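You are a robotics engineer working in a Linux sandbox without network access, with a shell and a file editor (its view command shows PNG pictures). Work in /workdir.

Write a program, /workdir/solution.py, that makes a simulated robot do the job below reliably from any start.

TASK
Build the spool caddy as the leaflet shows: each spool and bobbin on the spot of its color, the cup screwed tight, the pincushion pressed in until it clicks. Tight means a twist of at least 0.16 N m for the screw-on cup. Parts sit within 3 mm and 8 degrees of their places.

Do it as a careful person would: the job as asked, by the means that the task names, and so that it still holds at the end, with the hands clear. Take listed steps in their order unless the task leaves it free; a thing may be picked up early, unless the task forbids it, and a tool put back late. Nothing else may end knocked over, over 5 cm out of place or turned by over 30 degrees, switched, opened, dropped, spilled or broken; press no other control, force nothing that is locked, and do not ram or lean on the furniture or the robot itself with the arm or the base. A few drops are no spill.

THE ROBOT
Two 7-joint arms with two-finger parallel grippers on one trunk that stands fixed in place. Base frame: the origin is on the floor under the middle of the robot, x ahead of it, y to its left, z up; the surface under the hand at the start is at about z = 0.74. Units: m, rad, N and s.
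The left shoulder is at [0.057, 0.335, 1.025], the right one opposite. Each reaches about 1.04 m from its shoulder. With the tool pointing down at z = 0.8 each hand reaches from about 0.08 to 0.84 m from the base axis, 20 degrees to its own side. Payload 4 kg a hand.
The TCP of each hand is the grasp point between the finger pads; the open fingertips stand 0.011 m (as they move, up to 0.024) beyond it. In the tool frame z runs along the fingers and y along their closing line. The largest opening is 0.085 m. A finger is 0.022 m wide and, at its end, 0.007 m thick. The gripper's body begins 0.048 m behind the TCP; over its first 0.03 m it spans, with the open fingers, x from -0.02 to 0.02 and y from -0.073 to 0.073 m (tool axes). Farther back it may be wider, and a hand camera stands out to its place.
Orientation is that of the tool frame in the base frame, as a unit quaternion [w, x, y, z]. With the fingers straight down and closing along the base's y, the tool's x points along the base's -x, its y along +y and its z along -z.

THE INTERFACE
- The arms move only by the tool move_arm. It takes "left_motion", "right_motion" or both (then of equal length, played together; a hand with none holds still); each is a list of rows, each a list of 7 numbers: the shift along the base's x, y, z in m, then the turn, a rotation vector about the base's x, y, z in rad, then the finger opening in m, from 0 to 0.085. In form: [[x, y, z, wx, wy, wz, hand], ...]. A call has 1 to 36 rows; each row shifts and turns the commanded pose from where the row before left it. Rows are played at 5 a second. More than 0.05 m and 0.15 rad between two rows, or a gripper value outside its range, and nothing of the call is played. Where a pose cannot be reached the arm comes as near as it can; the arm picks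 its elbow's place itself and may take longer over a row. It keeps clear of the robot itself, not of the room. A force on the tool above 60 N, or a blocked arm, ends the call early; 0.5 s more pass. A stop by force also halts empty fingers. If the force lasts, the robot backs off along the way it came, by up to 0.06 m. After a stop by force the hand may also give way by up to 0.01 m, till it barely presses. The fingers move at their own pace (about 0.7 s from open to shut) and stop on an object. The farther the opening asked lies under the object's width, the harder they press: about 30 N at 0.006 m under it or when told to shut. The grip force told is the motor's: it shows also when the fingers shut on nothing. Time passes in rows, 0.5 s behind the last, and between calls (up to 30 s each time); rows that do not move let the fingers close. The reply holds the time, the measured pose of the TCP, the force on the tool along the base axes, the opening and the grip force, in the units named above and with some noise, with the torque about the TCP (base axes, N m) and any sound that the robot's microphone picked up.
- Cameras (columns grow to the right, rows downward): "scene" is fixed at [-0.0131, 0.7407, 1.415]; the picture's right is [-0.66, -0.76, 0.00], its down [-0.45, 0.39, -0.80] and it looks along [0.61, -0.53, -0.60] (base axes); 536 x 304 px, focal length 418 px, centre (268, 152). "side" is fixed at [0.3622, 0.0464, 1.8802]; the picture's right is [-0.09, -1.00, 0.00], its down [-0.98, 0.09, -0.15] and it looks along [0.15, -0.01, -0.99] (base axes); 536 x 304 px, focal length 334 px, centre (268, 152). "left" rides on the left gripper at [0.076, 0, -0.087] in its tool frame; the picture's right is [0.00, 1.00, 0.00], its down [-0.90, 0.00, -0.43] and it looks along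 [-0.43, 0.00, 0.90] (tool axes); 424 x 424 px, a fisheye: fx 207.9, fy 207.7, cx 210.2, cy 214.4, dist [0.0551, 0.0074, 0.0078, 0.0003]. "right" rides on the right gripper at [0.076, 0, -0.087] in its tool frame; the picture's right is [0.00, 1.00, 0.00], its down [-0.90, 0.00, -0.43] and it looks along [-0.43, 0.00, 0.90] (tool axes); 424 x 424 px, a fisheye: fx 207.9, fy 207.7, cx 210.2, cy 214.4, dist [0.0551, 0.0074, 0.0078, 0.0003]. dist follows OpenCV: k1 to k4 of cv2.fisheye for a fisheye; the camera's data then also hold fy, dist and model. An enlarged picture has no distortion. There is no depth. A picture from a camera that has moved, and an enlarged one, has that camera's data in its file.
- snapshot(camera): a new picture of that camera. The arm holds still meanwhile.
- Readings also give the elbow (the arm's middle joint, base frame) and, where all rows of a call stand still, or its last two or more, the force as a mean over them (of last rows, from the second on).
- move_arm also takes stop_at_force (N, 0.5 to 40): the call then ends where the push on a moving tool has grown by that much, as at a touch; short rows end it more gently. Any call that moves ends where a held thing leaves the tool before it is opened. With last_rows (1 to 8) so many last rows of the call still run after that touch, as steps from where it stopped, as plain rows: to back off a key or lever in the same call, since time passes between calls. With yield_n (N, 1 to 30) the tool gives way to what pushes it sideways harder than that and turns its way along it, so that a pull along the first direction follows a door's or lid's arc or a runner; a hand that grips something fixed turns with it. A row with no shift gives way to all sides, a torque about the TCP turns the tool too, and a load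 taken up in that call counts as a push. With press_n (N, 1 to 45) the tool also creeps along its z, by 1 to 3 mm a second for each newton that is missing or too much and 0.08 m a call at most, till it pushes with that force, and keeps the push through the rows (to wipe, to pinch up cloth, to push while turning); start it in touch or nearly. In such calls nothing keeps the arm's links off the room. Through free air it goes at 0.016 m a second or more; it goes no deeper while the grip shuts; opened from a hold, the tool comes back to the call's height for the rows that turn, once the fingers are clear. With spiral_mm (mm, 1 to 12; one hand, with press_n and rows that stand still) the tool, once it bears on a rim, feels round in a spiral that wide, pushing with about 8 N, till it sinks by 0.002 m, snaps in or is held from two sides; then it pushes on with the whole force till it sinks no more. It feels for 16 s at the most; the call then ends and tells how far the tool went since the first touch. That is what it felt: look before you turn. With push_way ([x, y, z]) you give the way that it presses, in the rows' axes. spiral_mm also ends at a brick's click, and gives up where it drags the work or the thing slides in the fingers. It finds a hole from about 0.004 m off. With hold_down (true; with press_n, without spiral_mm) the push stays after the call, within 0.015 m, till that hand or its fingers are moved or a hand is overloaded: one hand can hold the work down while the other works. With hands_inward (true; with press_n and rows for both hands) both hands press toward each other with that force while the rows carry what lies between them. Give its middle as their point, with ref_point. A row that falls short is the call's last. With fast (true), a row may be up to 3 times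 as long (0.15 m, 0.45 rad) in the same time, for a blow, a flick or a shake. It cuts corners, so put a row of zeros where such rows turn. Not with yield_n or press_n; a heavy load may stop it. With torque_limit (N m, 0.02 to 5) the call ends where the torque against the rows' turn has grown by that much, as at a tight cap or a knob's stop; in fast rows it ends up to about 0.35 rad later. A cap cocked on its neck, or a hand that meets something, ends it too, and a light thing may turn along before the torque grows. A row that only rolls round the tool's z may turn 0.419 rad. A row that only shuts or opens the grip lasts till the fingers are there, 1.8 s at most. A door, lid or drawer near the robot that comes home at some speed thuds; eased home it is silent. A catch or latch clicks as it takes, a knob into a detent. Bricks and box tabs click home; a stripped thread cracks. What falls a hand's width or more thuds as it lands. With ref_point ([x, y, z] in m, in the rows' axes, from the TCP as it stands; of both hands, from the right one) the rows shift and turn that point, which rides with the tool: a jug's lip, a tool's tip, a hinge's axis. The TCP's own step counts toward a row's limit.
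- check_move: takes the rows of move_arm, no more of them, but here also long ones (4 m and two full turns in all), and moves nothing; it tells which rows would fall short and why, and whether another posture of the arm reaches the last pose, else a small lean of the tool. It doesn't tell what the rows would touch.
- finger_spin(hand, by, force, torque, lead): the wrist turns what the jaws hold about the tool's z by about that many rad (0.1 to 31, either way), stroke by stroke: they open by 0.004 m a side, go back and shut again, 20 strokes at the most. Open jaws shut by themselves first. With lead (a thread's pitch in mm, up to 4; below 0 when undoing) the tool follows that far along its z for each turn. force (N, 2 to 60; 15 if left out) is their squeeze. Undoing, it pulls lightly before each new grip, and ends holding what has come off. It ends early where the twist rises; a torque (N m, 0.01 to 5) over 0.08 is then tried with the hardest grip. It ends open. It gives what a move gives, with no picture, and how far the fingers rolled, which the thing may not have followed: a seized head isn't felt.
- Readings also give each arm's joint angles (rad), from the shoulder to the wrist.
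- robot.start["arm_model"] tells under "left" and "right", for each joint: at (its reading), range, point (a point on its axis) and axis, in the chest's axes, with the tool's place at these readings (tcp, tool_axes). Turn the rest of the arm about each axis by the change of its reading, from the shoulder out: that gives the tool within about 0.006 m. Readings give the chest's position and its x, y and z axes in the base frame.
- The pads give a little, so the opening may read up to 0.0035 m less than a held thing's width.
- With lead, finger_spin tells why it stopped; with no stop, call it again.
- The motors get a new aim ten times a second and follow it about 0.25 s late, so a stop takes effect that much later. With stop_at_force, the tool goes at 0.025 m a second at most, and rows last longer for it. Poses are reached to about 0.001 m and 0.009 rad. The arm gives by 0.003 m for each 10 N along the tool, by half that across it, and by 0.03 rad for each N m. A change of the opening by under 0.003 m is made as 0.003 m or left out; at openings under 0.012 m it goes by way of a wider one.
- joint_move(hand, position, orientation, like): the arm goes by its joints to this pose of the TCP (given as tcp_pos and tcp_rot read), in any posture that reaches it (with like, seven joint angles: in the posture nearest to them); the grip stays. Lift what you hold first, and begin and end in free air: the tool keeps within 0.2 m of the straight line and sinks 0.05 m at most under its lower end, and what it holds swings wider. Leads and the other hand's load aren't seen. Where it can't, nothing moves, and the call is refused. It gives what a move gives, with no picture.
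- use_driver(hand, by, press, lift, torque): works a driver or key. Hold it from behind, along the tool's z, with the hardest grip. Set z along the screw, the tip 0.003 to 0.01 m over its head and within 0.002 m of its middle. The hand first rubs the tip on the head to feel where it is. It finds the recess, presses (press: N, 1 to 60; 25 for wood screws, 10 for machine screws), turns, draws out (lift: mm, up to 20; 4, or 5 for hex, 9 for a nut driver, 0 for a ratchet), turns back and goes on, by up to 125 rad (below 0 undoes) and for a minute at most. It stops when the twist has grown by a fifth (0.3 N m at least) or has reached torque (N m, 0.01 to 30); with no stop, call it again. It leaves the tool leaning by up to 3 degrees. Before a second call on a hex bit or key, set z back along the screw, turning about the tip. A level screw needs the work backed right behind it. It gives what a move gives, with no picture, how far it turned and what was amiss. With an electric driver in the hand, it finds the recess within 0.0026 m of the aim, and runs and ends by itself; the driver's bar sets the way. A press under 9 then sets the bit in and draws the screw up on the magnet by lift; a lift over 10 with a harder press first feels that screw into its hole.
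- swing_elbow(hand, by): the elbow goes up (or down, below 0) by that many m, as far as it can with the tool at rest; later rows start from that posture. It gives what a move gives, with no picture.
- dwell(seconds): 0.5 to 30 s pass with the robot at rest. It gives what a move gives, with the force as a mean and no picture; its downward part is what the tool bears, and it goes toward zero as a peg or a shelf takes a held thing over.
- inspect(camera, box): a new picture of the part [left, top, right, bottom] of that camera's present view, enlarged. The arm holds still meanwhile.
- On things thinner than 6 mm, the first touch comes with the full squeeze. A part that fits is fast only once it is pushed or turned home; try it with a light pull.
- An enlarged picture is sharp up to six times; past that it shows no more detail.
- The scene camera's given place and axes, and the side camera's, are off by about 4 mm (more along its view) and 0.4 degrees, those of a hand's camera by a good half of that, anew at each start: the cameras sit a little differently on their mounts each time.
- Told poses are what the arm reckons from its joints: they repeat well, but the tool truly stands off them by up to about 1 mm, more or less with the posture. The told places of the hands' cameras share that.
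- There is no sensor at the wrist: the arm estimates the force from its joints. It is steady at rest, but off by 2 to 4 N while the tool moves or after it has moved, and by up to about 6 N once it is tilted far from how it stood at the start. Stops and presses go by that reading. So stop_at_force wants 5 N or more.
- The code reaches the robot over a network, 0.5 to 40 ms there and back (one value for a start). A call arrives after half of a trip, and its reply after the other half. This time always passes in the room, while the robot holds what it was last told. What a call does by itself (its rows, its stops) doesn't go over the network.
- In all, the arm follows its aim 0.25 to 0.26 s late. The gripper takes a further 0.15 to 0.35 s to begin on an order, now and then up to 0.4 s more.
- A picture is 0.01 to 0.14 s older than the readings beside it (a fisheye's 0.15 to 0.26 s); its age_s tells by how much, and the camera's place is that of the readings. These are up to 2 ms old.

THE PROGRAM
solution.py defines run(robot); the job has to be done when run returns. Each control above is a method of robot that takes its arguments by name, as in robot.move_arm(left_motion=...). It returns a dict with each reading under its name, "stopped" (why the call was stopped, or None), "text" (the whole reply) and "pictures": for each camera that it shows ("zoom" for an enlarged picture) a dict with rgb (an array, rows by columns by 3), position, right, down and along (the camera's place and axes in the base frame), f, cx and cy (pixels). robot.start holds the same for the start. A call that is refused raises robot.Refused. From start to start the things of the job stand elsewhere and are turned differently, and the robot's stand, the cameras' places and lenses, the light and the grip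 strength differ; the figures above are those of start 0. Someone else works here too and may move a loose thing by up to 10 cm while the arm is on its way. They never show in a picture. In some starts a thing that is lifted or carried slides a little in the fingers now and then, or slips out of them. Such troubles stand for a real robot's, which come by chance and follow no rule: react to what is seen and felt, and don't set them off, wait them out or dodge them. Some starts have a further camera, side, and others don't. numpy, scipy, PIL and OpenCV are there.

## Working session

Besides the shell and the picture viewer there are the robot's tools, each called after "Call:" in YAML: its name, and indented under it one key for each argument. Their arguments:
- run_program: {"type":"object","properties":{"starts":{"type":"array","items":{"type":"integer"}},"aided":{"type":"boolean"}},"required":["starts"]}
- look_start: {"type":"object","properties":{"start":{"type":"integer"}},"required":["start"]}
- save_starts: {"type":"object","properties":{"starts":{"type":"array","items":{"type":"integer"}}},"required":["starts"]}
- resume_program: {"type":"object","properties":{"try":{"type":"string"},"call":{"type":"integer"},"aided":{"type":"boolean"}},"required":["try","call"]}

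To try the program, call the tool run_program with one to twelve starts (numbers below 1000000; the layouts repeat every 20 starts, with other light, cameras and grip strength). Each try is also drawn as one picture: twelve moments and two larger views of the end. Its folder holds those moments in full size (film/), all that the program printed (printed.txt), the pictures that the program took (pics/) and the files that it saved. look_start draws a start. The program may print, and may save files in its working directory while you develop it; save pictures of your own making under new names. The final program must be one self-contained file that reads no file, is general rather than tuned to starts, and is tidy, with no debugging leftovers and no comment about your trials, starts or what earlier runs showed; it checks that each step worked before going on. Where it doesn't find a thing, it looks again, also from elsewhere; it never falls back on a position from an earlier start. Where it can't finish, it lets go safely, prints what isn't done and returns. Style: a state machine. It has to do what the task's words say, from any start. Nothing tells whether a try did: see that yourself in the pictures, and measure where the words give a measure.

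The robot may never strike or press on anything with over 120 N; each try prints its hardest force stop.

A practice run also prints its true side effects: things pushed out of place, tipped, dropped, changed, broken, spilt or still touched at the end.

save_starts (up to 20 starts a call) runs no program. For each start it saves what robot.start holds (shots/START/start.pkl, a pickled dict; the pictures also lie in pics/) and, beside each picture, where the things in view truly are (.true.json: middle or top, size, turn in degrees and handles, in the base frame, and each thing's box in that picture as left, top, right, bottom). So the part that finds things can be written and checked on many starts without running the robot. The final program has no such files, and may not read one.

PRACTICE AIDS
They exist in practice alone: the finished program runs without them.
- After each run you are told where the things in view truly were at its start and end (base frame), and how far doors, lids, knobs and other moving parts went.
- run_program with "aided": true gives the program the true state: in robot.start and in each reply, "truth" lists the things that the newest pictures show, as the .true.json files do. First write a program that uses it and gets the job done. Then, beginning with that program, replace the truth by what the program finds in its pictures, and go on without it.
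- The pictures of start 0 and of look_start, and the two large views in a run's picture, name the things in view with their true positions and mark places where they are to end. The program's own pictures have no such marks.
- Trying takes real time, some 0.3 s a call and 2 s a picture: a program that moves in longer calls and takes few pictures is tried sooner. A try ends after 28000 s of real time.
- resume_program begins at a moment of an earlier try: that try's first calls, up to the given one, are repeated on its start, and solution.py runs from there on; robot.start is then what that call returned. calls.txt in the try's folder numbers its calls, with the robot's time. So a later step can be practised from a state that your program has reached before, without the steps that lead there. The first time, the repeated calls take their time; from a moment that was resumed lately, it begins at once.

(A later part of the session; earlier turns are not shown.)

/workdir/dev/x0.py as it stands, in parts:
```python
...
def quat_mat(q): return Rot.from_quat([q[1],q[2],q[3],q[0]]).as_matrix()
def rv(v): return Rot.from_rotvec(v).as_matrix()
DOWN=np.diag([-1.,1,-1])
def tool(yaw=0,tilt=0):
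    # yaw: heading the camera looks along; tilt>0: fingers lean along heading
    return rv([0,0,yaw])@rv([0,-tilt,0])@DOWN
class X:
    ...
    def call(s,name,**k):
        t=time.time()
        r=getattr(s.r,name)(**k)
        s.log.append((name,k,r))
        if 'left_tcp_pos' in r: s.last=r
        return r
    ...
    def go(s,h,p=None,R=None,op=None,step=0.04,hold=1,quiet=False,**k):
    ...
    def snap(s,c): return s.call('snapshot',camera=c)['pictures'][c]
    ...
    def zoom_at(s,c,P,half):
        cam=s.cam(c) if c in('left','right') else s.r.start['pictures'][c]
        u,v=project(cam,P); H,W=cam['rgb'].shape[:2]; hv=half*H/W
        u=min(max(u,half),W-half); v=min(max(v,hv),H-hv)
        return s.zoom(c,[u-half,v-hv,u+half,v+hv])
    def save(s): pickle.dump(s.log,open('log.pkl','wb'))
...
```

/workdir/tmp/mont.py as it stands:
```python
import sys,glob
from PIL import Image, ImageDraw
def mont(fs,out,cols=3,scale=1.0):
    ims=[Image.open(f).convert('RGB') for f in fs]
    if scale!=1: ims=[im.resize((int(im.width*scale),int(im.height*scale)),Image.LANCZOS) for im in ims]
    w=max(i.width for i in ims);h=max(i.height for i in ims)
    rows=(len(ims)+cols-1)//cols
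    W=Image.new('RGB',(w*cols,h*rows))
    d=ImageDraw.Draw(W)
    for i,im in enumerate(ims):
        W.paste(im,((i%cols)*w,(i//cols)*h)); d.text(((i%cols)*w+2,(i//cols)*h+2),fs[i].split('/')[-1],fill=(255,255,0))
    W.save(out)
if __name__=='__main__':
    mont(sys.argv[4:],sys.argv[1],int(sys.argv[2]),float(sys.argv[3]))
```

Call:
run_program:
  starts: [0]
  aided: true

```text
start 0: the program ran to its end; ended at 11 s after 21 calls; force stops 0; side effects: none; picture: runs/004_start0/film.png
truly, at the start (base frame, m): caddy base middle [0.653, 0.1, 0.815], turned -90.0 degrees; spool pin middle [0.605, 0.382, 0.778], turned -90.0 degrees; quilting spool middle [0.669, 0.328, 0.762], turned 28.0 degrees; plastic bobbin middle [0.719, -0.047, 0.746], turned 178.0 degrees; spool pin middle [0.605, 0.346, 0.778], turned -90.0 degrees; quilting spool middle [0.68, 0.231, 0.762], turned 114.0 degrees; plastic bobbin middle [0.461, -0.193, 0.746], turned -154.0 degrees; spool pin middle [0.605, 0.31, 0.778], turned -90.0 degrees; quilting spool middle [0.46, 0.314, 0.762], turned -101.0 degrees; plastic bobbin middle [0.776, -0.05, 0.746], turned -43.0 degrees; spool pin middle [0.605, 0.274, 0.778], turned -90.0 degrees; quilting spool middle [0.771, 0.243, 0.762], turned -37.0 degrees; plastic bobbin middle [0.646, -0.3, 0.746], turned 106.0 degrees; spool pin middle [0.605, 0.238, 0.778], turned -90.0 degrees; quilting spool middle [0.557, 0.448, 0.762], turned -149.0 degrees; plastic bobbin middle [0.808, -0.177, 0.746], turned 178.0 degrees
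truly, at the end (base frame, m): caddy base middle [0.653, 0.1, 0.815], turned -90.0 degrees; spool pin middle [0.605, 0.382, 0.778], turned -90.0 degrees; quilting spool middle [0.669, 0.328, 0.762], turned 28.0 degrees; plastic bobbin middle [0.719, -0.047, 0.746], turned 178.0 degrees; spool pin middle [0.605, 0.346, 0.778], turned -90.0 degrees; quilting spool middle [0.68, 0.231, 0.762], turned 114.0 degrees; plastic bobbin middle [0.461, -0.193, 0.746], turned -154.0 degrees; spool pin middle [0.605, 0.31, 0.778], turned -90.0 degrees; quilting spool middle [0.46, 0.314, 0.762], turned -101.0 degrees; plastic bobbin middle [0.776, -0.05, 0.746], turned -43.0 degrees; spool pin middle [0.605, 0.274, 0.778], turned -90.0 degrees; quilting spool middle [0.771, 0.243, 0.762], turned -37.0 degrees; plastic bobbin middle [0.646, -0.3, 0.746], turned 106.0 degrees; spool pin middle [0.605, 0.238, 0.778], turned -90.0 degrees; quilting spool middle [0.557, 0.448, 0.762], turned -149.0 degrees; plastic bobbin middle [0.808, -0.177, 0.746], turned 178.0 degrees
go right t=10.6 err [ 0.1 -0.3 -0.3] rot [ 0.     0.002 -0.002] F [-0.3, 0.2, 1.7] T [-0.04, -0.02, -0.03] op 0.0853 g 0.0 q [0.045, 0.96, -0.513, 1.038, 0.44, 1.243, 2.632] stopped None pics []
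[{'name': 'caddy base', 'centre': [0.653, 0.1, 0.815], 'size': [0.18, 0.18, 0.149], 'yaw': -90.0, 'tilt': 0, 'foot_top_z': [0.74, 0.889]}, {'name': 'spool pin', 'centre': [0.605, 0.382, 0.778], 'size': [0.006, 0.006, 0.064], 'yaw': -90.0, 'tilt': 0, 'foot_top_z': [0.746, 0.81]}, {'name': 'quilting spool', 'centre': [0.669, 0.328, 0.762], 'size': [0.031, 0.031, 0.044], 'yaw': 28.0, 'tilt': 0, 'foot_top_z': [0.74, 0.784]}, {'name': 'plastic bobbin', 'centre': [0.719, -0.047, 0.746], 'size': [0.021, 0.021, 0.012], 'yaw': 178.0, 'tilt': 0, 'foot_top_z': [0.74, 0.752]}, {'name': 'spool pin', 'centre': [0.605, 0.346, 0.778], 'size': [0.006, 0.006, 0.064], 'yaw': -90.0, 'tilt': 0, 'foot_top_z': [0.746, 0.81]}, {'name': 'quilting spool', 'centre': [0.68, 0.231, 0.762], 'size': [0.031, 0.031, 0.044], 'yaw': 114.0, 'tilt': 0, 'foot_top_z': [0.74, 0.784]}, {'name': 'plastic bobbin', 'centre': [0.461, -0.193, 0.746], 'size': [0.021, 0.021, 0.012], 'yaw': -154.0, 'tilt': 0, 'foot_top_z': [0.74, 0.752]}, {'name': 'spool pin', 'centre': [0.605, 0.31, 0.778], 'size': [0.006, 0.006, 0.064], 'yaw': -90.0, 'tilt': 0, 'foot_top_z': [0.746, 0.81]}, {'name': 'quilting spool', 'centre': [0.46, 0.314, 0.762], 'size': [0.031, 0.031, 0.044], 'yaw': -101.0, 'tilt': 0, 'foot_top_z': [0.74, 0.784]}, {'name': 'plastic bobbin', 'centre': [0.776, -0.05, 0.746], 'size': [0.021, 0.021, 0.012], 'yaw': -43.0, 'tilt': 0, 'foot_top_z': [0.74, 0.752]}, {'name': 'spool pin', 'centre': [0.605, 0.274, 0.778], 'size': [0.006, 0.006, 0.064], 'yaw': -90.0, 'tilt': 0, 'foot_top_z': [0.746, 0.81]}, {'name': 'quilting spool', 'centre': [0.771, 0.243, 0.762], 'size': [0.031, 0.031, 0.044], 'yaw': -37.0, 'tilt': 0, 'foot_top_z': [0.74, 0.784]}, {'name': 'plastic bobbin', 'centre': [0.646, -0.3, 0.746], 'size': [0.021, 0.021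, 0.012], 'yaw': 106.0, 'tilt': 0, 'foot_top_z': [0.74, 0.752]}, {'name': 'spool pin', 'centre': [0.605, 0.238, 0.778], 'size': [0.006, 0.006, 0.064], 'yaw': -90.0, 'tilt': 0, 'foot_top_z': [0.746, 0.81]}, {'name': 'quilting spool', 'centre': [0.557, 0.448, 0.762], 'size': [0.031, 0.031, 0.044], 'yaw': -149.0, 'tilt': 0, 'foot_top_z': [0.74, 0.784]}, {'name': 'plastic bobbin', 'centre': [0.808, -0.177, 0.746], 'size': [0.021, 0.021, 0.012], 'yaw': 178.0, 'tilt': 0, 'foot_top_z': [0.74, 0.752]}]
```

```bash
cd /workdir; ls runs/004_start0 runs/004_start0/pics; cut -c1-400 runs/004_start0/printed.txt | head -70; python3 tmp/mont.py tmp/a.png 4 1 $(ls runs/004_start0/pics/*.png | tail -n +6)
```

```text
runs/004_start0:
calls.txt
film
film.png
log.pkl
pics
printed.txt
solution.py

runs/004_start0/pics:
000_left.json
000_left.png
000_right.json
000_right.png
000_scene.json
000_scene.png
000_side.json
000_side.png
002_left.json
002_left.png
003_left.json
003_left.png
004_zoom.json
004_zoom.png
005_zoom.json
005_zoom.png
006_zoom.json
006_zoom.png
010_left.json
010_left.png
011_zoom.json
011_zoom.png
012_zoom.json
012_zoom.png
013_zoom.json
013_zoom.png
015_zoom.json
015_zoom.png
016_zoom.json
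016_zoom.png
018_right.json
018_right.png
019_right.json
019_right.png
020_zoom.json
020_zoom.png
021_zoom.json
021_zoom.png
022_zoom.json
022_zoom.png
go left t=2.3 err [ 0.6 -0.6 -0.4] rot [0. 0. 0.] F [0.5, 1.1, -0.5] T [-0.24, 0.26, 0.1] op 0.0853 g 0.1 q [0.082, 0.852, -0.754, 1.061, 0.55, 1.414, 2.409] stopped None pics []
time: 2.3
left_tcp_pos: [0.6006, 0.0994, 0.9496]
left_tcp_rot: [0.0, 0.0, 1.0, 0.0]
left_contact_force: [0.5, 1.1, -0.5]
left_wrist_torque: [-0.24, 0.26, 0.1]
left_opening: 0.0853
left_grip_force: 0.1
left_joint angles: [0.082, 0.852, -0.754, 1.061, 0.55, 1.414, 2.409]
left_elbow: [0.3729, 0.3109, 1.3053]
right_tcp_pos: [0.4407, -0.1312, 1.0547]
right_tcp_rot: [0.0, 0.001, 1.0, 0.0]
right_contact_force: [-0.3, 0.4, 0.0]
right_wrist_torque: [-0.13, -0.08, -0.05]
right_opening: 0.0853
right_grip_force: 0.0
right_joint angles: [0.026, 0.365, -0.654, 1.463, 0.222, 1.391, 2.452]
right_elbow: [0.206, -0.3329, 1.419]
left joints allow a turn about the tool's z of: [0.698, -6.109]
chest position: [0.0001, 0.0, 1.0246]
chest axes: [[1.0, -0.0001, 0.0], [0.0001, 1.0, 0.0], [0.0, 0.0, 1.0]]
taken dict_keys(['stopped', 'text', 'taken', 'truth', 'pictures'])
[{'name': 'caddy base', 'centre': [0.653, 0.1, 0.815], 'size': [0.18, 0.18, 0.149], 'yaw': -90.0, 'tilt': 0, 'foot_top_z': [0.74, 0.889]}, {'name': 'spool pin', 'centre': [0.605, 0.382, 0.778], 'size': [0.006, 0.006, 0.064], 'yaw': -90.0, 'tilt': 0, 'foot_top_z': [0.746, 0.81]}, {'name': 'quilting spool', 'centre': [0.669, 0.328, 0.762], 'size': [0.031, 0.031, 0.044], 'yaw': 28.0, 'tilt': 0, 'foot
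go left t=4.4 err [-0.8  0.   0.7] rot [-0.002  0.     0.   ] F [-0.3, 1.9, -0.1] T [-0.19, -0.23, 0.04] op 0.0853 g 0.0 q [-0.349, 0.752, -0.794, 1.279, 0.527, 1.319, 2.707] stopped None pics []
go left t=5.7 err [-0.6  0.  -0.8] rot [0. 0. 0.] F [0.5, 0.8, 0.0] T [-0.46, 0.06, 0.2] op 0.0853 g 0.0 q [-0.346, 0.885, -0.723, 1.414, 0.62, 1.079, 2.651] stopped None pics []
go left t=8.2 err [  0.3   0.6 -10. ] rot [-0.0014 -0.0072  0.7563] F [0.1, 1.4, 1.0] T [-0.23, -0.07, 0.18] op 0.0853 g 0.1 q [-0.52, 1.461, -1.801, 1.4, 1.504, 1.813, 3.058] stopped None pics []
go right t=10.6 err [ 0.1 -0.3 -0.3] rot [ 0.     0.002 -0.002] F [-0.3, 0.2, 1.7] T [-0.04, -0.02, -0.03] op 0.0853 g 0.0 q [0.045, 0.96, -0.513, 1.038, 0.44, 1.243, 2.632] stopped None pics []
[{'name': 'caddy base', 'centre': [0.653, 0.1, 0.815], 'size': [0.18, 0.18, 0.149], 'yaw': -90.0, 'tilt': 0, 'foot_top_z': [0.74, 0.889]}, {'name': 'spool pin', 'centre': [0.605, 0.382, 0.778], 'size': [0.006, 0.006, 0.064], 'yaw': -90.0, 'tilt': 0, 'foot_top_z': [0.746, 0.81]}, {'name': 'quilting spool', 'centre': [0.669, 0.328, 0.762], 'size': [0.031, 0.031, 0.044], 'yaw': 28.0, 'tilt': 0, 'foot
```

View /workdir/tmp/a.png

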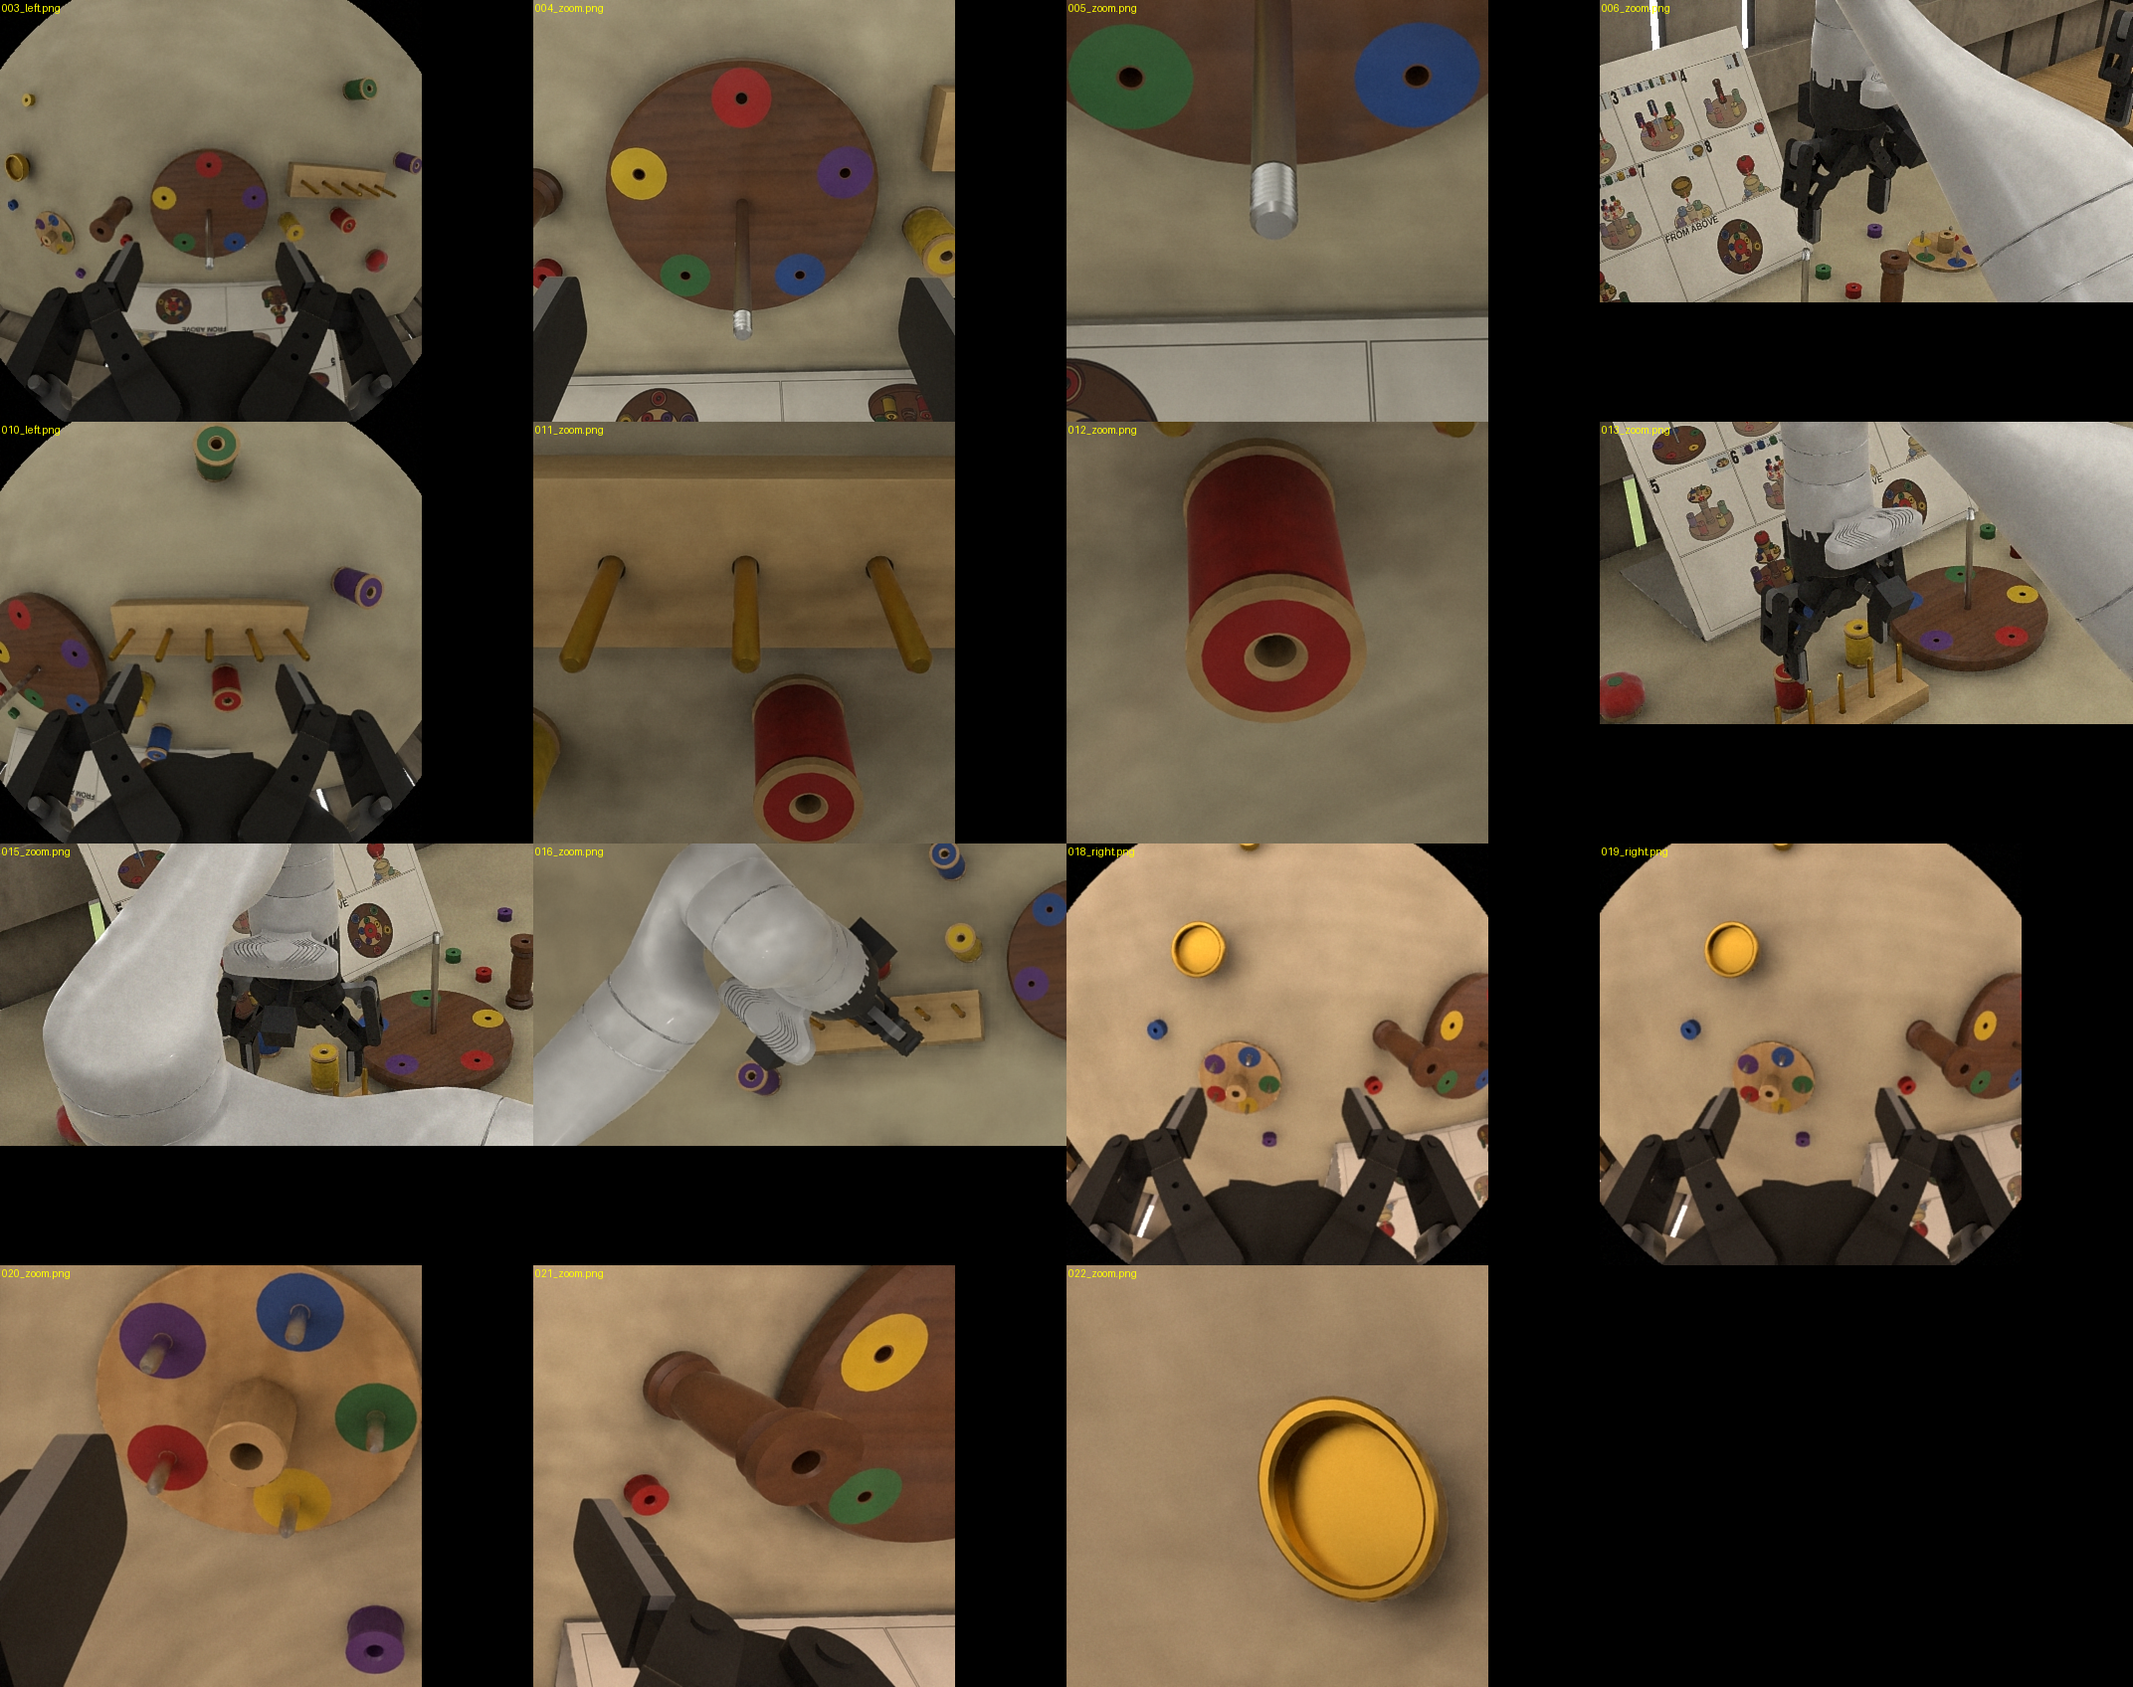

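```bash
cd /workdir; cat > dev/e2.py <<'EOF'
def run(robot):
    x=X(robot)
    def raw(h,rows,**k):
        r=x.call('move_arm',**{h+'_motion':rows},**k)
        print('raw',rows[0],len(rows),r['time'],r[h+'_tcp_pos'],r[h+'_tcp_rot'],r[h+'_contact_force'],r[h+'_opening'],r[h+'_grip_force'],r['stopped']); return r
    # hand geometry: the right camera looks level at the left hand
    x.go('left',[0.45,0.15,0.90],tool(0))
    R=rv([0,0,math.pi/2])@rv([0,-math.radians(64.5),0])@DOWN
    x.go('right',[0.45,-0.2,1.05],tool(math.pi/2,0))
    x.go('right',[0.45,-0.2,1.02],R,hold=3)
    x.snap('right')
    x.zoom_at('right',[0.45,0.15,1.0],75)
    x.go('left',op=0.0,hold=6)
    x.zoom_at('right',[0.45,0.15,0.95],45)
    x.snap('left')
    x.go('left',[0.45,0.15,0.90],tool(math.pi/2),hold=3)
    x.zoom_at('right',[0.45,0.15,1.0],75)
    for op in (0.0,0.012,0.03,0.045,0.06,0.085):
        x.go('left',op=op,hold=6)
        x.zoom_at('right',[0.45,0.15,0.95],45)
    z=[0,0,0,0,0,0,0.085]
    raw('left',[z]); raw('left',[z]*3)
    for d in (0.0003,0.0003,0.0003,-0.0003,-0.0003,0.001,-0.001,0.005,-0.005):
        raw('left',[[d,0,0,0,0,0,0.085]])
    r=x.call('dwell',seconds=1.0); print(r['text'])
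    r=x.call('check_move',left_motion=[[0.5,0,0,0,0,0,0.085],[-0.5,0,0,0,0,0,0.085],[0,0,0,0,0,-3,0.085]]); print(r)
    x.go('right',[0.45,-0.3,1.05],tool(math.pi/2,0))
    # views of the base
    for p,yaw,tilt in (([0.60,0.10,0.95],0,0),([0.63,0.06,0.94],1.3,0),([0.66,0.10,0.93],2.6,0),([0.65,0.14,0.93],4.2,0),([0.62,0.12,0.95],3.1,-0.25),([0.62,0.1,0.93],1.5,0.0),([0.62,0.1,0.93],0.1,0.35)):
        x.go('left',p,tool(yaw,tilt),hold=3)
        x.zoom_at('left',[0.653,0.1,0.77],95)
        x.zoom_at('left',[0.653,0.1,0.88],35)
    x.save()
EOF
cat dev/x0.py dev/e2.py > solution.py
```

```text
(no output)
```

Call:
run_program:
  starts: [0]

```text
start 0: the program ran to its end; ended at 61 s after 57 calls; force stops 0; side effects: none; picture: runs/005_start0/film.png
truly, at the start (base frame, m): caddy base middle [0.653, 0.1, 0.815], turned -90.0 degrees; spool pin middle [0.605, 0.382, 0.778], turned -90.0 degrees; quilting spool middle [0.669, 0.328, 0.762], turned 28.0 degrees; plastic bobbin middle [0.719, -0.047, 0.746], turned 178.0 degrees; spool pin middle [0.605, 0.346, 0.778], turned -90.0 degrees; quilting spool middle [0.68, 0.231, 0.762], turned 114.0 degrees; plastic bobbin middle [0.461, -0.193, 0.746], turned -154.0 degrees; spool pin middle [0.605, 0.31, 0.778], turned -90.0 degrees; quilting spool middle [0.46, 0.314, 0.762], turned -101.0 degrees; plastic bobbin middle [0.776, -0.05, 0.746], turned -43.0 degrees; spool pin middle [0.605, 0.274, 0.778], turned -90.0 degrees; quilting spool middle [0.771, 0.243, 0.762], turned -37.0 degrees; plastic bobbin middle [0.646, -0.3, 0.746], turned 106.0 degrees; spool pin middle [0.605, 0.238, 0.778], turned -90.0 degrees; quilting spool middle [0.557, 0.448, 0.762], turned -149.0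 degrees; plastic bobbin middle [0.808, -0.177, 0.746], turned 178.0 degrees
truly, at the end (base frame, m): caddy base middle [0.653, 0.1, 0.815], turned -90.0 degrees; spool pin middle [0.605, 0.382, 0.778], turned -90.0 degrees; quilting spool middle [0.669, 0.328, 0.762], turned 28.0 degrees; plastic bobbin middle [0.719, -0.047, 0.746], turned 178.0 degrees; spool pin middle [0.605, 0.346, 0.778], turned -90.0 degrees; quilting spool middle [0.68, 0.231, 0.762], turned 114.0 degrees; plastic bobbin middle [0.461, -0.193, 0.746], turned -154.0 degrees; spool pin middle [0.605, 0.31, 0.778], turned -90.0 degrees; quilting spool middle [0.46, 0.314, 0.762], turned -101.0 degrees; plastic bobbin middle [0.776, -0.05, 0.746], turned -43.0 degrees; spool pin middle [0.605, 0.274, 0.778], turned -90.0 degrees; quilting spool middle [0.771, 0.243, 0.762], turned -37.0 degrees; plastic bobbin middle [0.646, -0.3, 0.746], turned 106.0 degrees; spool pin middle [0.605, 0.238, 0.778], turned -90.0 degrees; quilting spool middle [0.557, 0.448, 0.762], turned -149.0 degrees; plastic bobbin middle [0.808, -0.177, 0.746], turned 178.0 degrees
les: [0.159, 0.49, -0.393, 1.772, 0.232, 0.929, 0.922]
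left_elbow: [0.254, 0.3049, 1.397]
right_tcp_pos: [0.4477, -0.1946, 1.0329]
right_tcp_rot: [0.219, -0.635, 0.709, 0.217]
right_contact_force: [1.4, 1.1, 2.1]
right_mean force: [1.43, 1.18, 2.03]
right_wrist_torque: [-0.22, 0.03, -0.29]
right_opening: 0.0853
right_grip_force: 0.0
right_joint angles: [-0.407, 1.634, -2.7, 1.806, 1.272, 2.049, 3.061]
right_elbow: [0.439, -0.512, 1.0009]
chest position: [0.0001, 0.0, 1.0246]
chest axes: [[1.0, 0.0, 0.0], [0.0, 1.0, 0.0], [0.0, 0.0, 1.0]]
{'stopped': None, 'text': 'left hand would fall short: row 1, 2 (row 1: joint 4 at its end (1 is at the shoulder); short by 0.201 m and 0.0 rad; another posture of the arm reaches the last pose)', 'left hand would fall short': 'row 1, 2 (row 1: joint 4 at its end (1 is at the shoulder); short by 0.201 m and 0.0 rad; another posture of the arm reaches the last pose)', 'pictures': {}}
go right t=37.9 err [ -3.7 103.1 -16.8] rot [ 0.6138 -0.0043 -0.1064] F [0.2, -0.1, 1.9] T [-0.1, -0.17, -0.33] op 0.0853 g 0.0 q [-0.408, 1.627, -2.697, 1.806, 1.265, 2.054, 3.06] stopped None pics []
go left t=41.4 err [-0.4  0.1  0.1] rot [0.002 0.004 0.002] F [0.0, 1.4, 0.4] T [-0.02, -0.1, 0.0] op 0.0847 g 0.0 q [0.087, 0.846, -0.737, 1.061, 0.532, 1.414, 2.417] stopped None pics []
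go left t=44.6 err [-0.7  0.3  0.4] rot [-0.0004 -0.0028 -0.0014] F [0.0, 0.9, -0.1] T [-0.13, -0.17, 0.12] op 0.0847 g 0.0 q [0.283, 0.901, -0.433, 0.855, 0.339, 1.44, 1.236] stopped None pics []
go left t=47.8 err [0.8 0.  0.2] rot [-0.0028  0.0049  0.0012] F [-0.5, 0.1, -0.5] T [-0.09, -0.2, 0.19] op 0.0847 g 0.0 q [0.304, 0.92, -0.168, 0.792, 0.129, 1.438, 0.119] stopped None pics []
go left t=51.4 err [ 0.2 -0.3  0.3] rot [ 0.0024  0.0037 -0.004 ] F [0.8, 1.7, -0.2] T [-0.21, -0.14, 0.13] op 0.0847 g 0.2 q [0.379, 0.841, 0.168, 0.942, -0.126, 1.37, -1.295] stopped None pics []
go left t=54.4 err [-0.9 -0.1  0. ] rot [-0.0017 -0.0007  0.0071] F [0.1, 1.5, 0.7] T [-0.11, -0.1, 0.16] op 0.0847 g 0.1 q [0.377, 0.597, -0.042, 1.379, 0.141, 0.935, -0.445] stopped None pics []
go left t=58.0 err [ 0.3 -0.5 -0.8] rot [-0.0026  0.0058  0.0015] F [0.2, 2.7, -1.4] T [-0.49, 0.0, 0.16] op 0.0847 g 0.1 q [0.183, 0.853, -0.482, 1.007, 0.36, 1.358, 1.045] stopped None pics []
go left t=61.4 err [ 0.3 -0.6  1.1] rot [-0.0011  0.0019 -0.0027] F [-0.2, 0.4, -0.5] T [0.09, -0.06, -0.05] op 0.0847 g 0.1 q [0.099, 0.707, -0.677, 1.445, 0.801, 0.97, 2.028] stopped None pics []
```

```bash
cd /workdir; grep -E '^(go|raw)' runs/005_start0/printed.txt | head -23| cut -c1-260; python3 tmp/mont.py tmp/a.png 4 1 $(ls runs/005_start0/pics/*.png | tail -n +5 | head -12)
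```

```text
go left t=1.9 err [ 0.5 -0.9 -0.5] rot [0. 0. 0.] F [1.6, 2.2, 0.2] T [-0.31, 0.05, 0.15] op 0.0853 g 0.1 q [-0.103, 0.593, -0.806, 1.766, 0.501, 1.002, 2.243] stopped None pics []
go right t=4.8 err [-1.3  9.9  0.3] rot [ 0.0043  0.0014 -0.2154] F [-0.5, -0.8, 1.6] T [0.07, 0.02, -0.26] op 0.0853 g 0.1 q [-0.325, 1.133, -2.084, 1.52, 1.098, 2.051, 3.063] stopped None pics []
go right t=6.5 err [-2.3  5.6 12.6] rot [-0.4961  0.0545 -0.089 ] F [1.4, 1.1, 2.3] T [-0.26, 0.0, -0.29] op 0.0853 g 0.0 q [-0.405, 1.635, -2.702, 1.808, 1.272, 2.047, 3.061] stopped None pics []
go left t=9.5 err [0.  0.1 0. ] rot [0. 0. 0.] F [1.6, 2.1, -0.5] T [-0.52, 0.13, 0.24] op 0.0 g 24.5 q [-0.105, 0.592, -0.808, 1.766, 0.499, 1.0, 2.244] stopped None pics []
go left t=13.1 err [ 0.6 -0.9 -0.4] rot [ 0.0057 -0.     -0.0014] F [0.7, 1.8, 0.5] T [-0.28, 0.02, 0.07] op 0.0 g 23.9 q [0.159, 0.489, -0.393, 1.773, 0.232, 0.927, 0.922] stopped None pics []
go left t=15.1 err [0. 0. 0.] rot [0. 0. 0.] F [0.7, 1.8, 0.5] T [-0.28, 0.01, 0.07] op 0.0 g 24.7 q [0.159, 0.489, -0.393, 1.773, 0.232, 0.927, 0.922] stopped None pics []
go left t=17.4 err [0. 0. 0.] rot [0. 0. 0.] F [0.7, 1.8, 0.5] T [-0.28, 0.01, 0.07] op 0.0119 g 0.1 q [0.159, 0.489, -0.393, 1.773, 0.232, 0.927, 0.922] stopped None pics []
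go left t=20.0 err [0. 0. 0.] rot [0. 0. 0.] F [0.7, 1.8, 0.5] T [-0.27, 0.01, 0.07] op 0.0299 g 0.1 q [0.159, 0.489, -0.393, 1.773, 0.232, 0.927, 0.922] stopped None pics []
go left t=22.5 err [ 0.   0.  -0.1] rot [0. 0. 0.] F [0.7, 1.8, 0.5] T [-0.28, 0.02, 0.07] op 0.0449 g 0.1 q [0.159, 0.489, -0.393, 1.773, 0.232, 0.927, 0.922] stopped None pics []
go left t=24.9 err [0.  0.  0.1] rot [0. 0. 0.] F [0.7, 1.8, 0.6] T [-0.28, 0.01, 0.07] op 0.0598 g 0.1 q [0.159, 0.489, -0.393, 1.773, 0.232, 0.927, 0.922] stopped None pics []
go left t=27.2 err [ 0.   0.  -0.1] rot [0. 0. 0.] F [0.7, 1.8, 0.6] T [-0.28, 0.02, 0.07] op 0.0847 g 0.1 q [0.159, 0.489, -0.393, 1.773, 0.232, 0.927, 0.922] stopped None pics []
raw [0, 0, 0, 0, 0, 0, 0.085] 1 28.0 [0.4506, 0.1491, 0.8995] [0.002, -0.707, 0.708, 0.002] [0.7, 1.8, 0.6] 0.0847 0.0 None
raw [0, 0, 0, 0, 0, 0, 0.085] 3 29.1 [0.4506, 0.1491, 0.8996] [0.002, -0.707, 0.708, 0.002] [0.8, 1.9, 0.5] 0.0847 0.1 None
raw [0.0003, 0, 0, 0, 0, 0, 0.085] 1 29.8 [0.4506, 0.1491, 0.8996] [0.002, -0.707, 0.708, 0.002] [0.7, 1.8, 0.6] 0.0847 0.1 None
raw [0.0003, 0, 0, 0, 0, 0, 0.085] 1 30.6 [0.4506, 0.1491, 0.8996] [0.002, -0.707, 0.708, 0.002] [0.7, 1.9, 0.5] 0.0847 0.0 None
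raw [0.0003, 0, 0, 0, 0, 0, 0.085] 1 31.3 [0.4514, 0.1499, 0.8997] [0.002, -0.707, 0.708, 0.002] [0.5, 1.4, 0.7] 0.0847 0.0 None
raw [-0.0003, 0, 0, 0, 0, 0, 0.085] 1 32.0 [0.4512, 0.1498, 0.8995] [0.002, -0.707, 0.708, 0.002] [0.5, 1.4, 0.7] 0.0847 0.0 None
raw [-0.0003, 0, 0, 0, 0, 0, 0.085] 1 32.7 [0.4505, 0.1488, 0.8994] [0.002, -0.707, 0.708, 0.002] [0.7, 1.2, 0.5] 0.0847 0.0 None
raw [0.001, 0, 0, 0, 0, 0, 0.085] 1 33.5 [0.4522, 0.1491, 0.8996] [0.002, -0.707, 0.708, 0.002] [0.0, 1.7, 0.1] 0.0847 0.1 None
raw [-0.001, 0, 0, 0, 0, 0, 0.085] 1 34.2 [0.4513, 0.1499, 0.8995] [0.002, -0.707, 0.708, 0.002] [-0.7, 2.0, 0.3] 0.0847 0.0 None
raw [0.005, 0, 0, 0, 0, 0, 0.085] 1 34.9 [0.4555, 0.1493, 0.8997] [0.002, -0.707, 0.708, 0.002] [-0.2, 2.1, 0.1] 0.0847 0.0 None
raw [-0.005, 0, 0, 0, 0, 0, 0.085] 1 35.6 [0.4511, 0.1489, 0.8999] [0.002, -0.707, 0.708, 0.002] [-0.2, 2.1, 0.1] 0.0847 0.0 None
go right t=37.9 err [ -3.7 103.1 -16.8] rot [ 0.6138 -0.0043 -0.1064] F [0.2, -0.1, 1.9] T [-0.1, -0.17, -0.33] op 0.0853 g 0.0 q [-0.408, 1.627, -2.697, 1.806, 1.265, 2.054, 3.06] stopped None pics []
```

View /workdir/tmp/a.png

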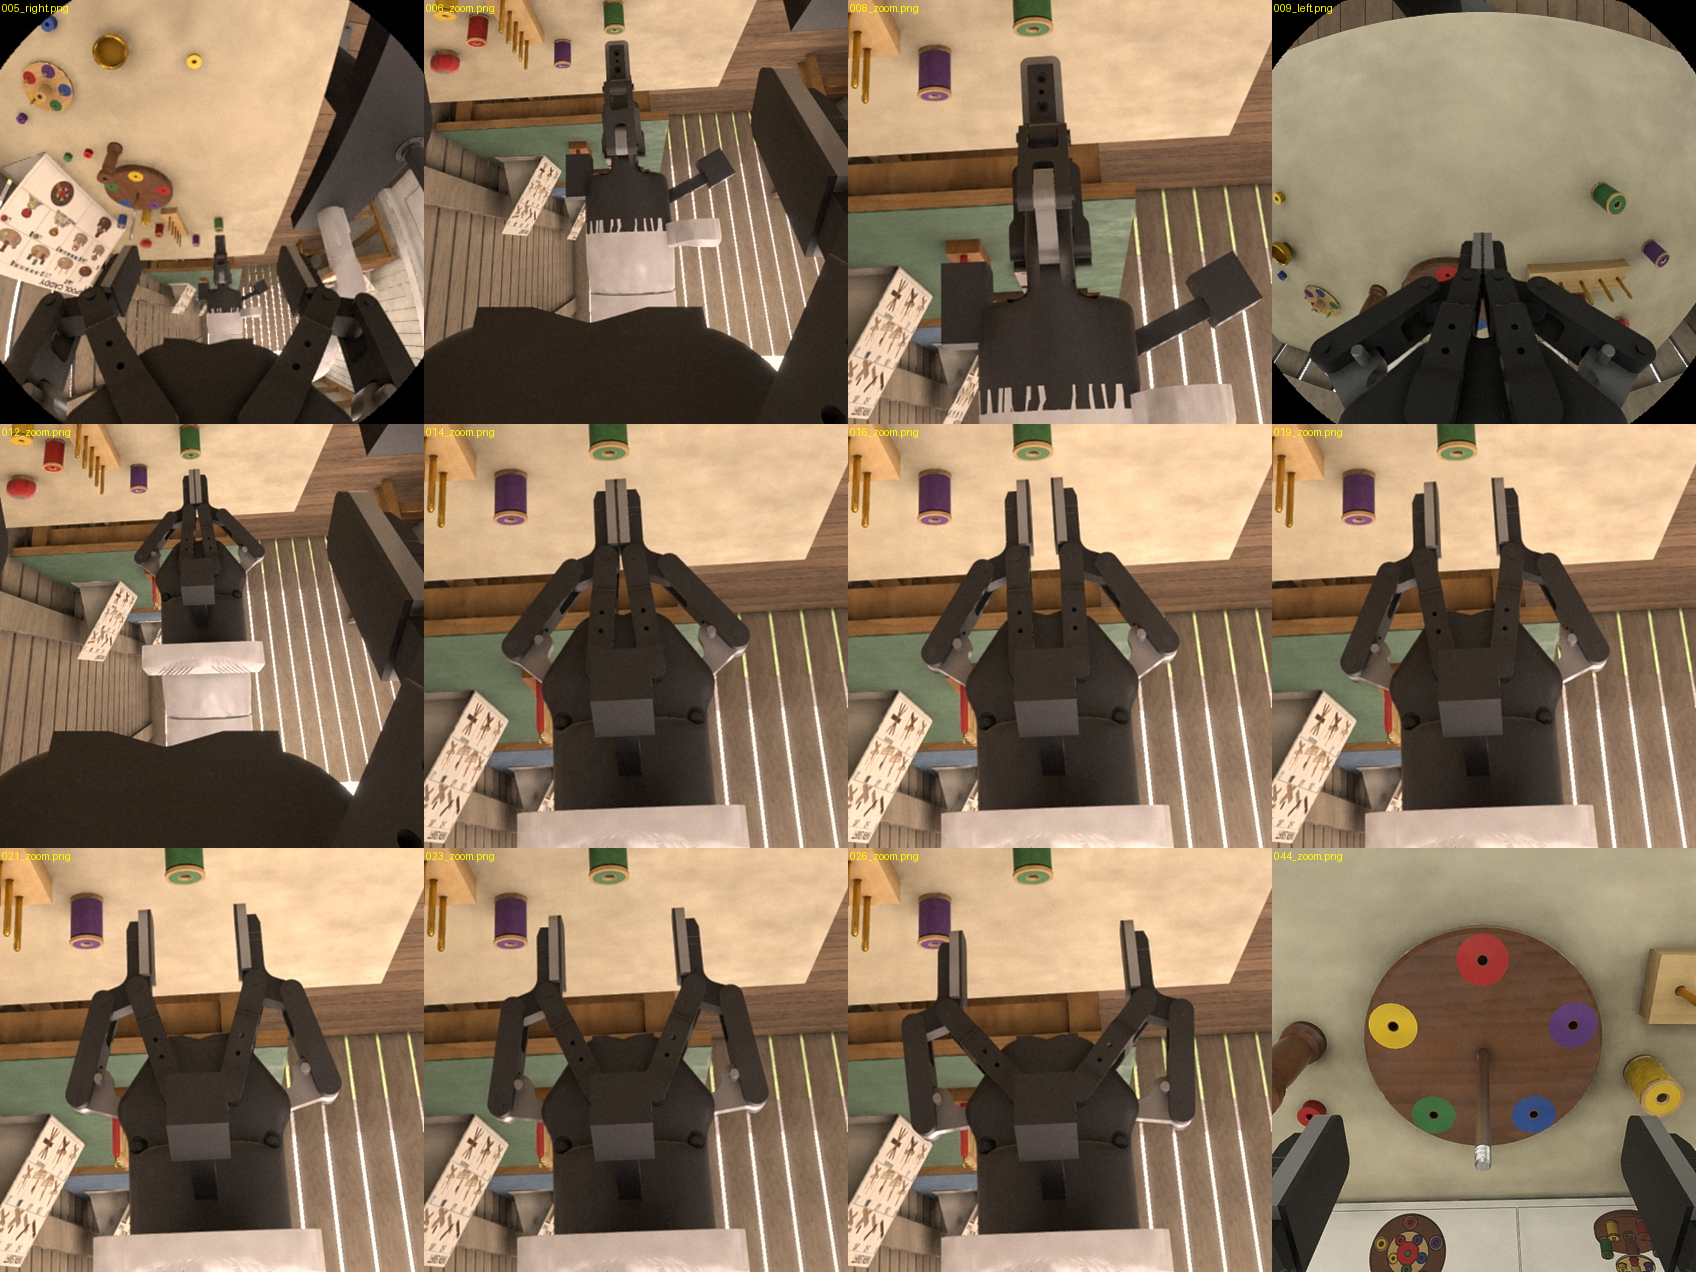

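```bash
cd /workdir; cat > tmp/a.py <<'EOF'
import pickle,sys,numpy as np,cv2
sys.path.insert(0,'dev')
from x0 import *
L=pickle.load(open('runs/005_start0/log.pkl','rb'))
for i,(n,k,r) in enumerate(L):
    if n=='move_arm' and 26<=i<=38: print(i,k['left_motion'][0][0],r['left_tcp_pos'],r['left_joint angles'])
def rect(pic,O,U,V,ur,vr,res):
    u=np.arange(ur[0],ur[1],res);v=np.arange(vr[0],vr[1],res)
    P=O+u[None,:,None]*U+v[:,None,None]*V-pic['position']
    z=P@pic['along']
    im=cv2.remap(pic['rgb'],(pic['cx']+pic['f']*(P@pic['right'])/z).astype('f4'),(pic['cy']+pic['f']*(P@pic['down'])/z).astype('f4'),cv2.INTER_CUBIC)
    im=np.clip((im/255.)**0.6*255,0,255).astype('u1')
    for a in np.arange(-0.3,0.3,0.02):
        x=int(round((a-ur[0])/res));y=int(round((a-vr[0])/res))
        col=(255,0,0) if abs(a)<1e-6 else (0,200,255)
        if 0<=x<len(u): im[::4,x]=col; cv2.putText(im,f'{a*1000:.0f}',(x,10),0,0.35,(255,0,255))
        if 0<=y<len(v): im[y,::4]=col; cv2.putText(im,f'{a*1000:.0f}',(0,y),0,0.35,(255,0,255))
    return im
out=[]
last=None
for i,(n,k,r) in enumerate(L):
    if 'left_tcp_pos' in r: last=r
    if n=='inspect' and k['camera']=='right' and i in (6,12,19,26):
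        p=np.array(last['left_tcp_pos']);R=quat_mat(last['left_tcp_rot'])
        U=R[:,0] if i<9 else R[:,1]
        out.append(rect(r['pictures']['zoom'],p,U,R[:,2],(-0.1,0.11),(-0.24,0.04),0.0005))
cv2.imwrite('tmp/a.png',np.hstack(out)[...,::-1])
EOF
python3 tmp/a.py
```

```text
26 0.0003 [0.4506, 0.1491, 0.8996] [0.159, 0.489, -0.393, 1.773, 0.232, 0.927, 0.922]
27 0.0003 [0.4514, 0.1499, 0.8997] [0.157, 0.489, -0.393, 1.772, 0.232, 0.929, 0.923]
28 -0.0003 [0.4512, 0.1498, 0.8995] [0.157, 0.49, -0.393, 1.772, 0.232, 0.929, 0.923]
29 -0.0003 [0.4505, 0.1488, 0.8994] [0.159, 0.489, -0.393, 1.773, 0.232, 0.927, 0.922]
30 0.001 [0.4522, 0.1491, 0.8996] [0.159, 0.492, -0.393, 1.768, 0.232, 0.929, 0.923]
31 -0.001 [0.4513, 0.1499, 0.8995] [0.157, 0.489, -0.393, 1.773, 0.232, 0.927, 0.923]
32 0.005 [0.4555, 0.1493, 0.8997] [0.155, 0.497, -0.391, 1.758, 0.234, 0.934, 0.927]
33 -0.005 [0.4511, 0.1489, 0.8999] [0.159, 0.489, -0.393, 1.772, 0.232, 0.929, 0.922]Traceback (most recent call last):
  File "/workdir/tmp/a.py", line 6, in <module>
    if n=='move_arm' and 26<=i<=38: print(i,k['left_motion'][0][0],r['left_tcp_pos'],r['left_joint angles'])
                                            ~^^^^^^^^^^^^^^^
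KeyError: 'left_motion'
```

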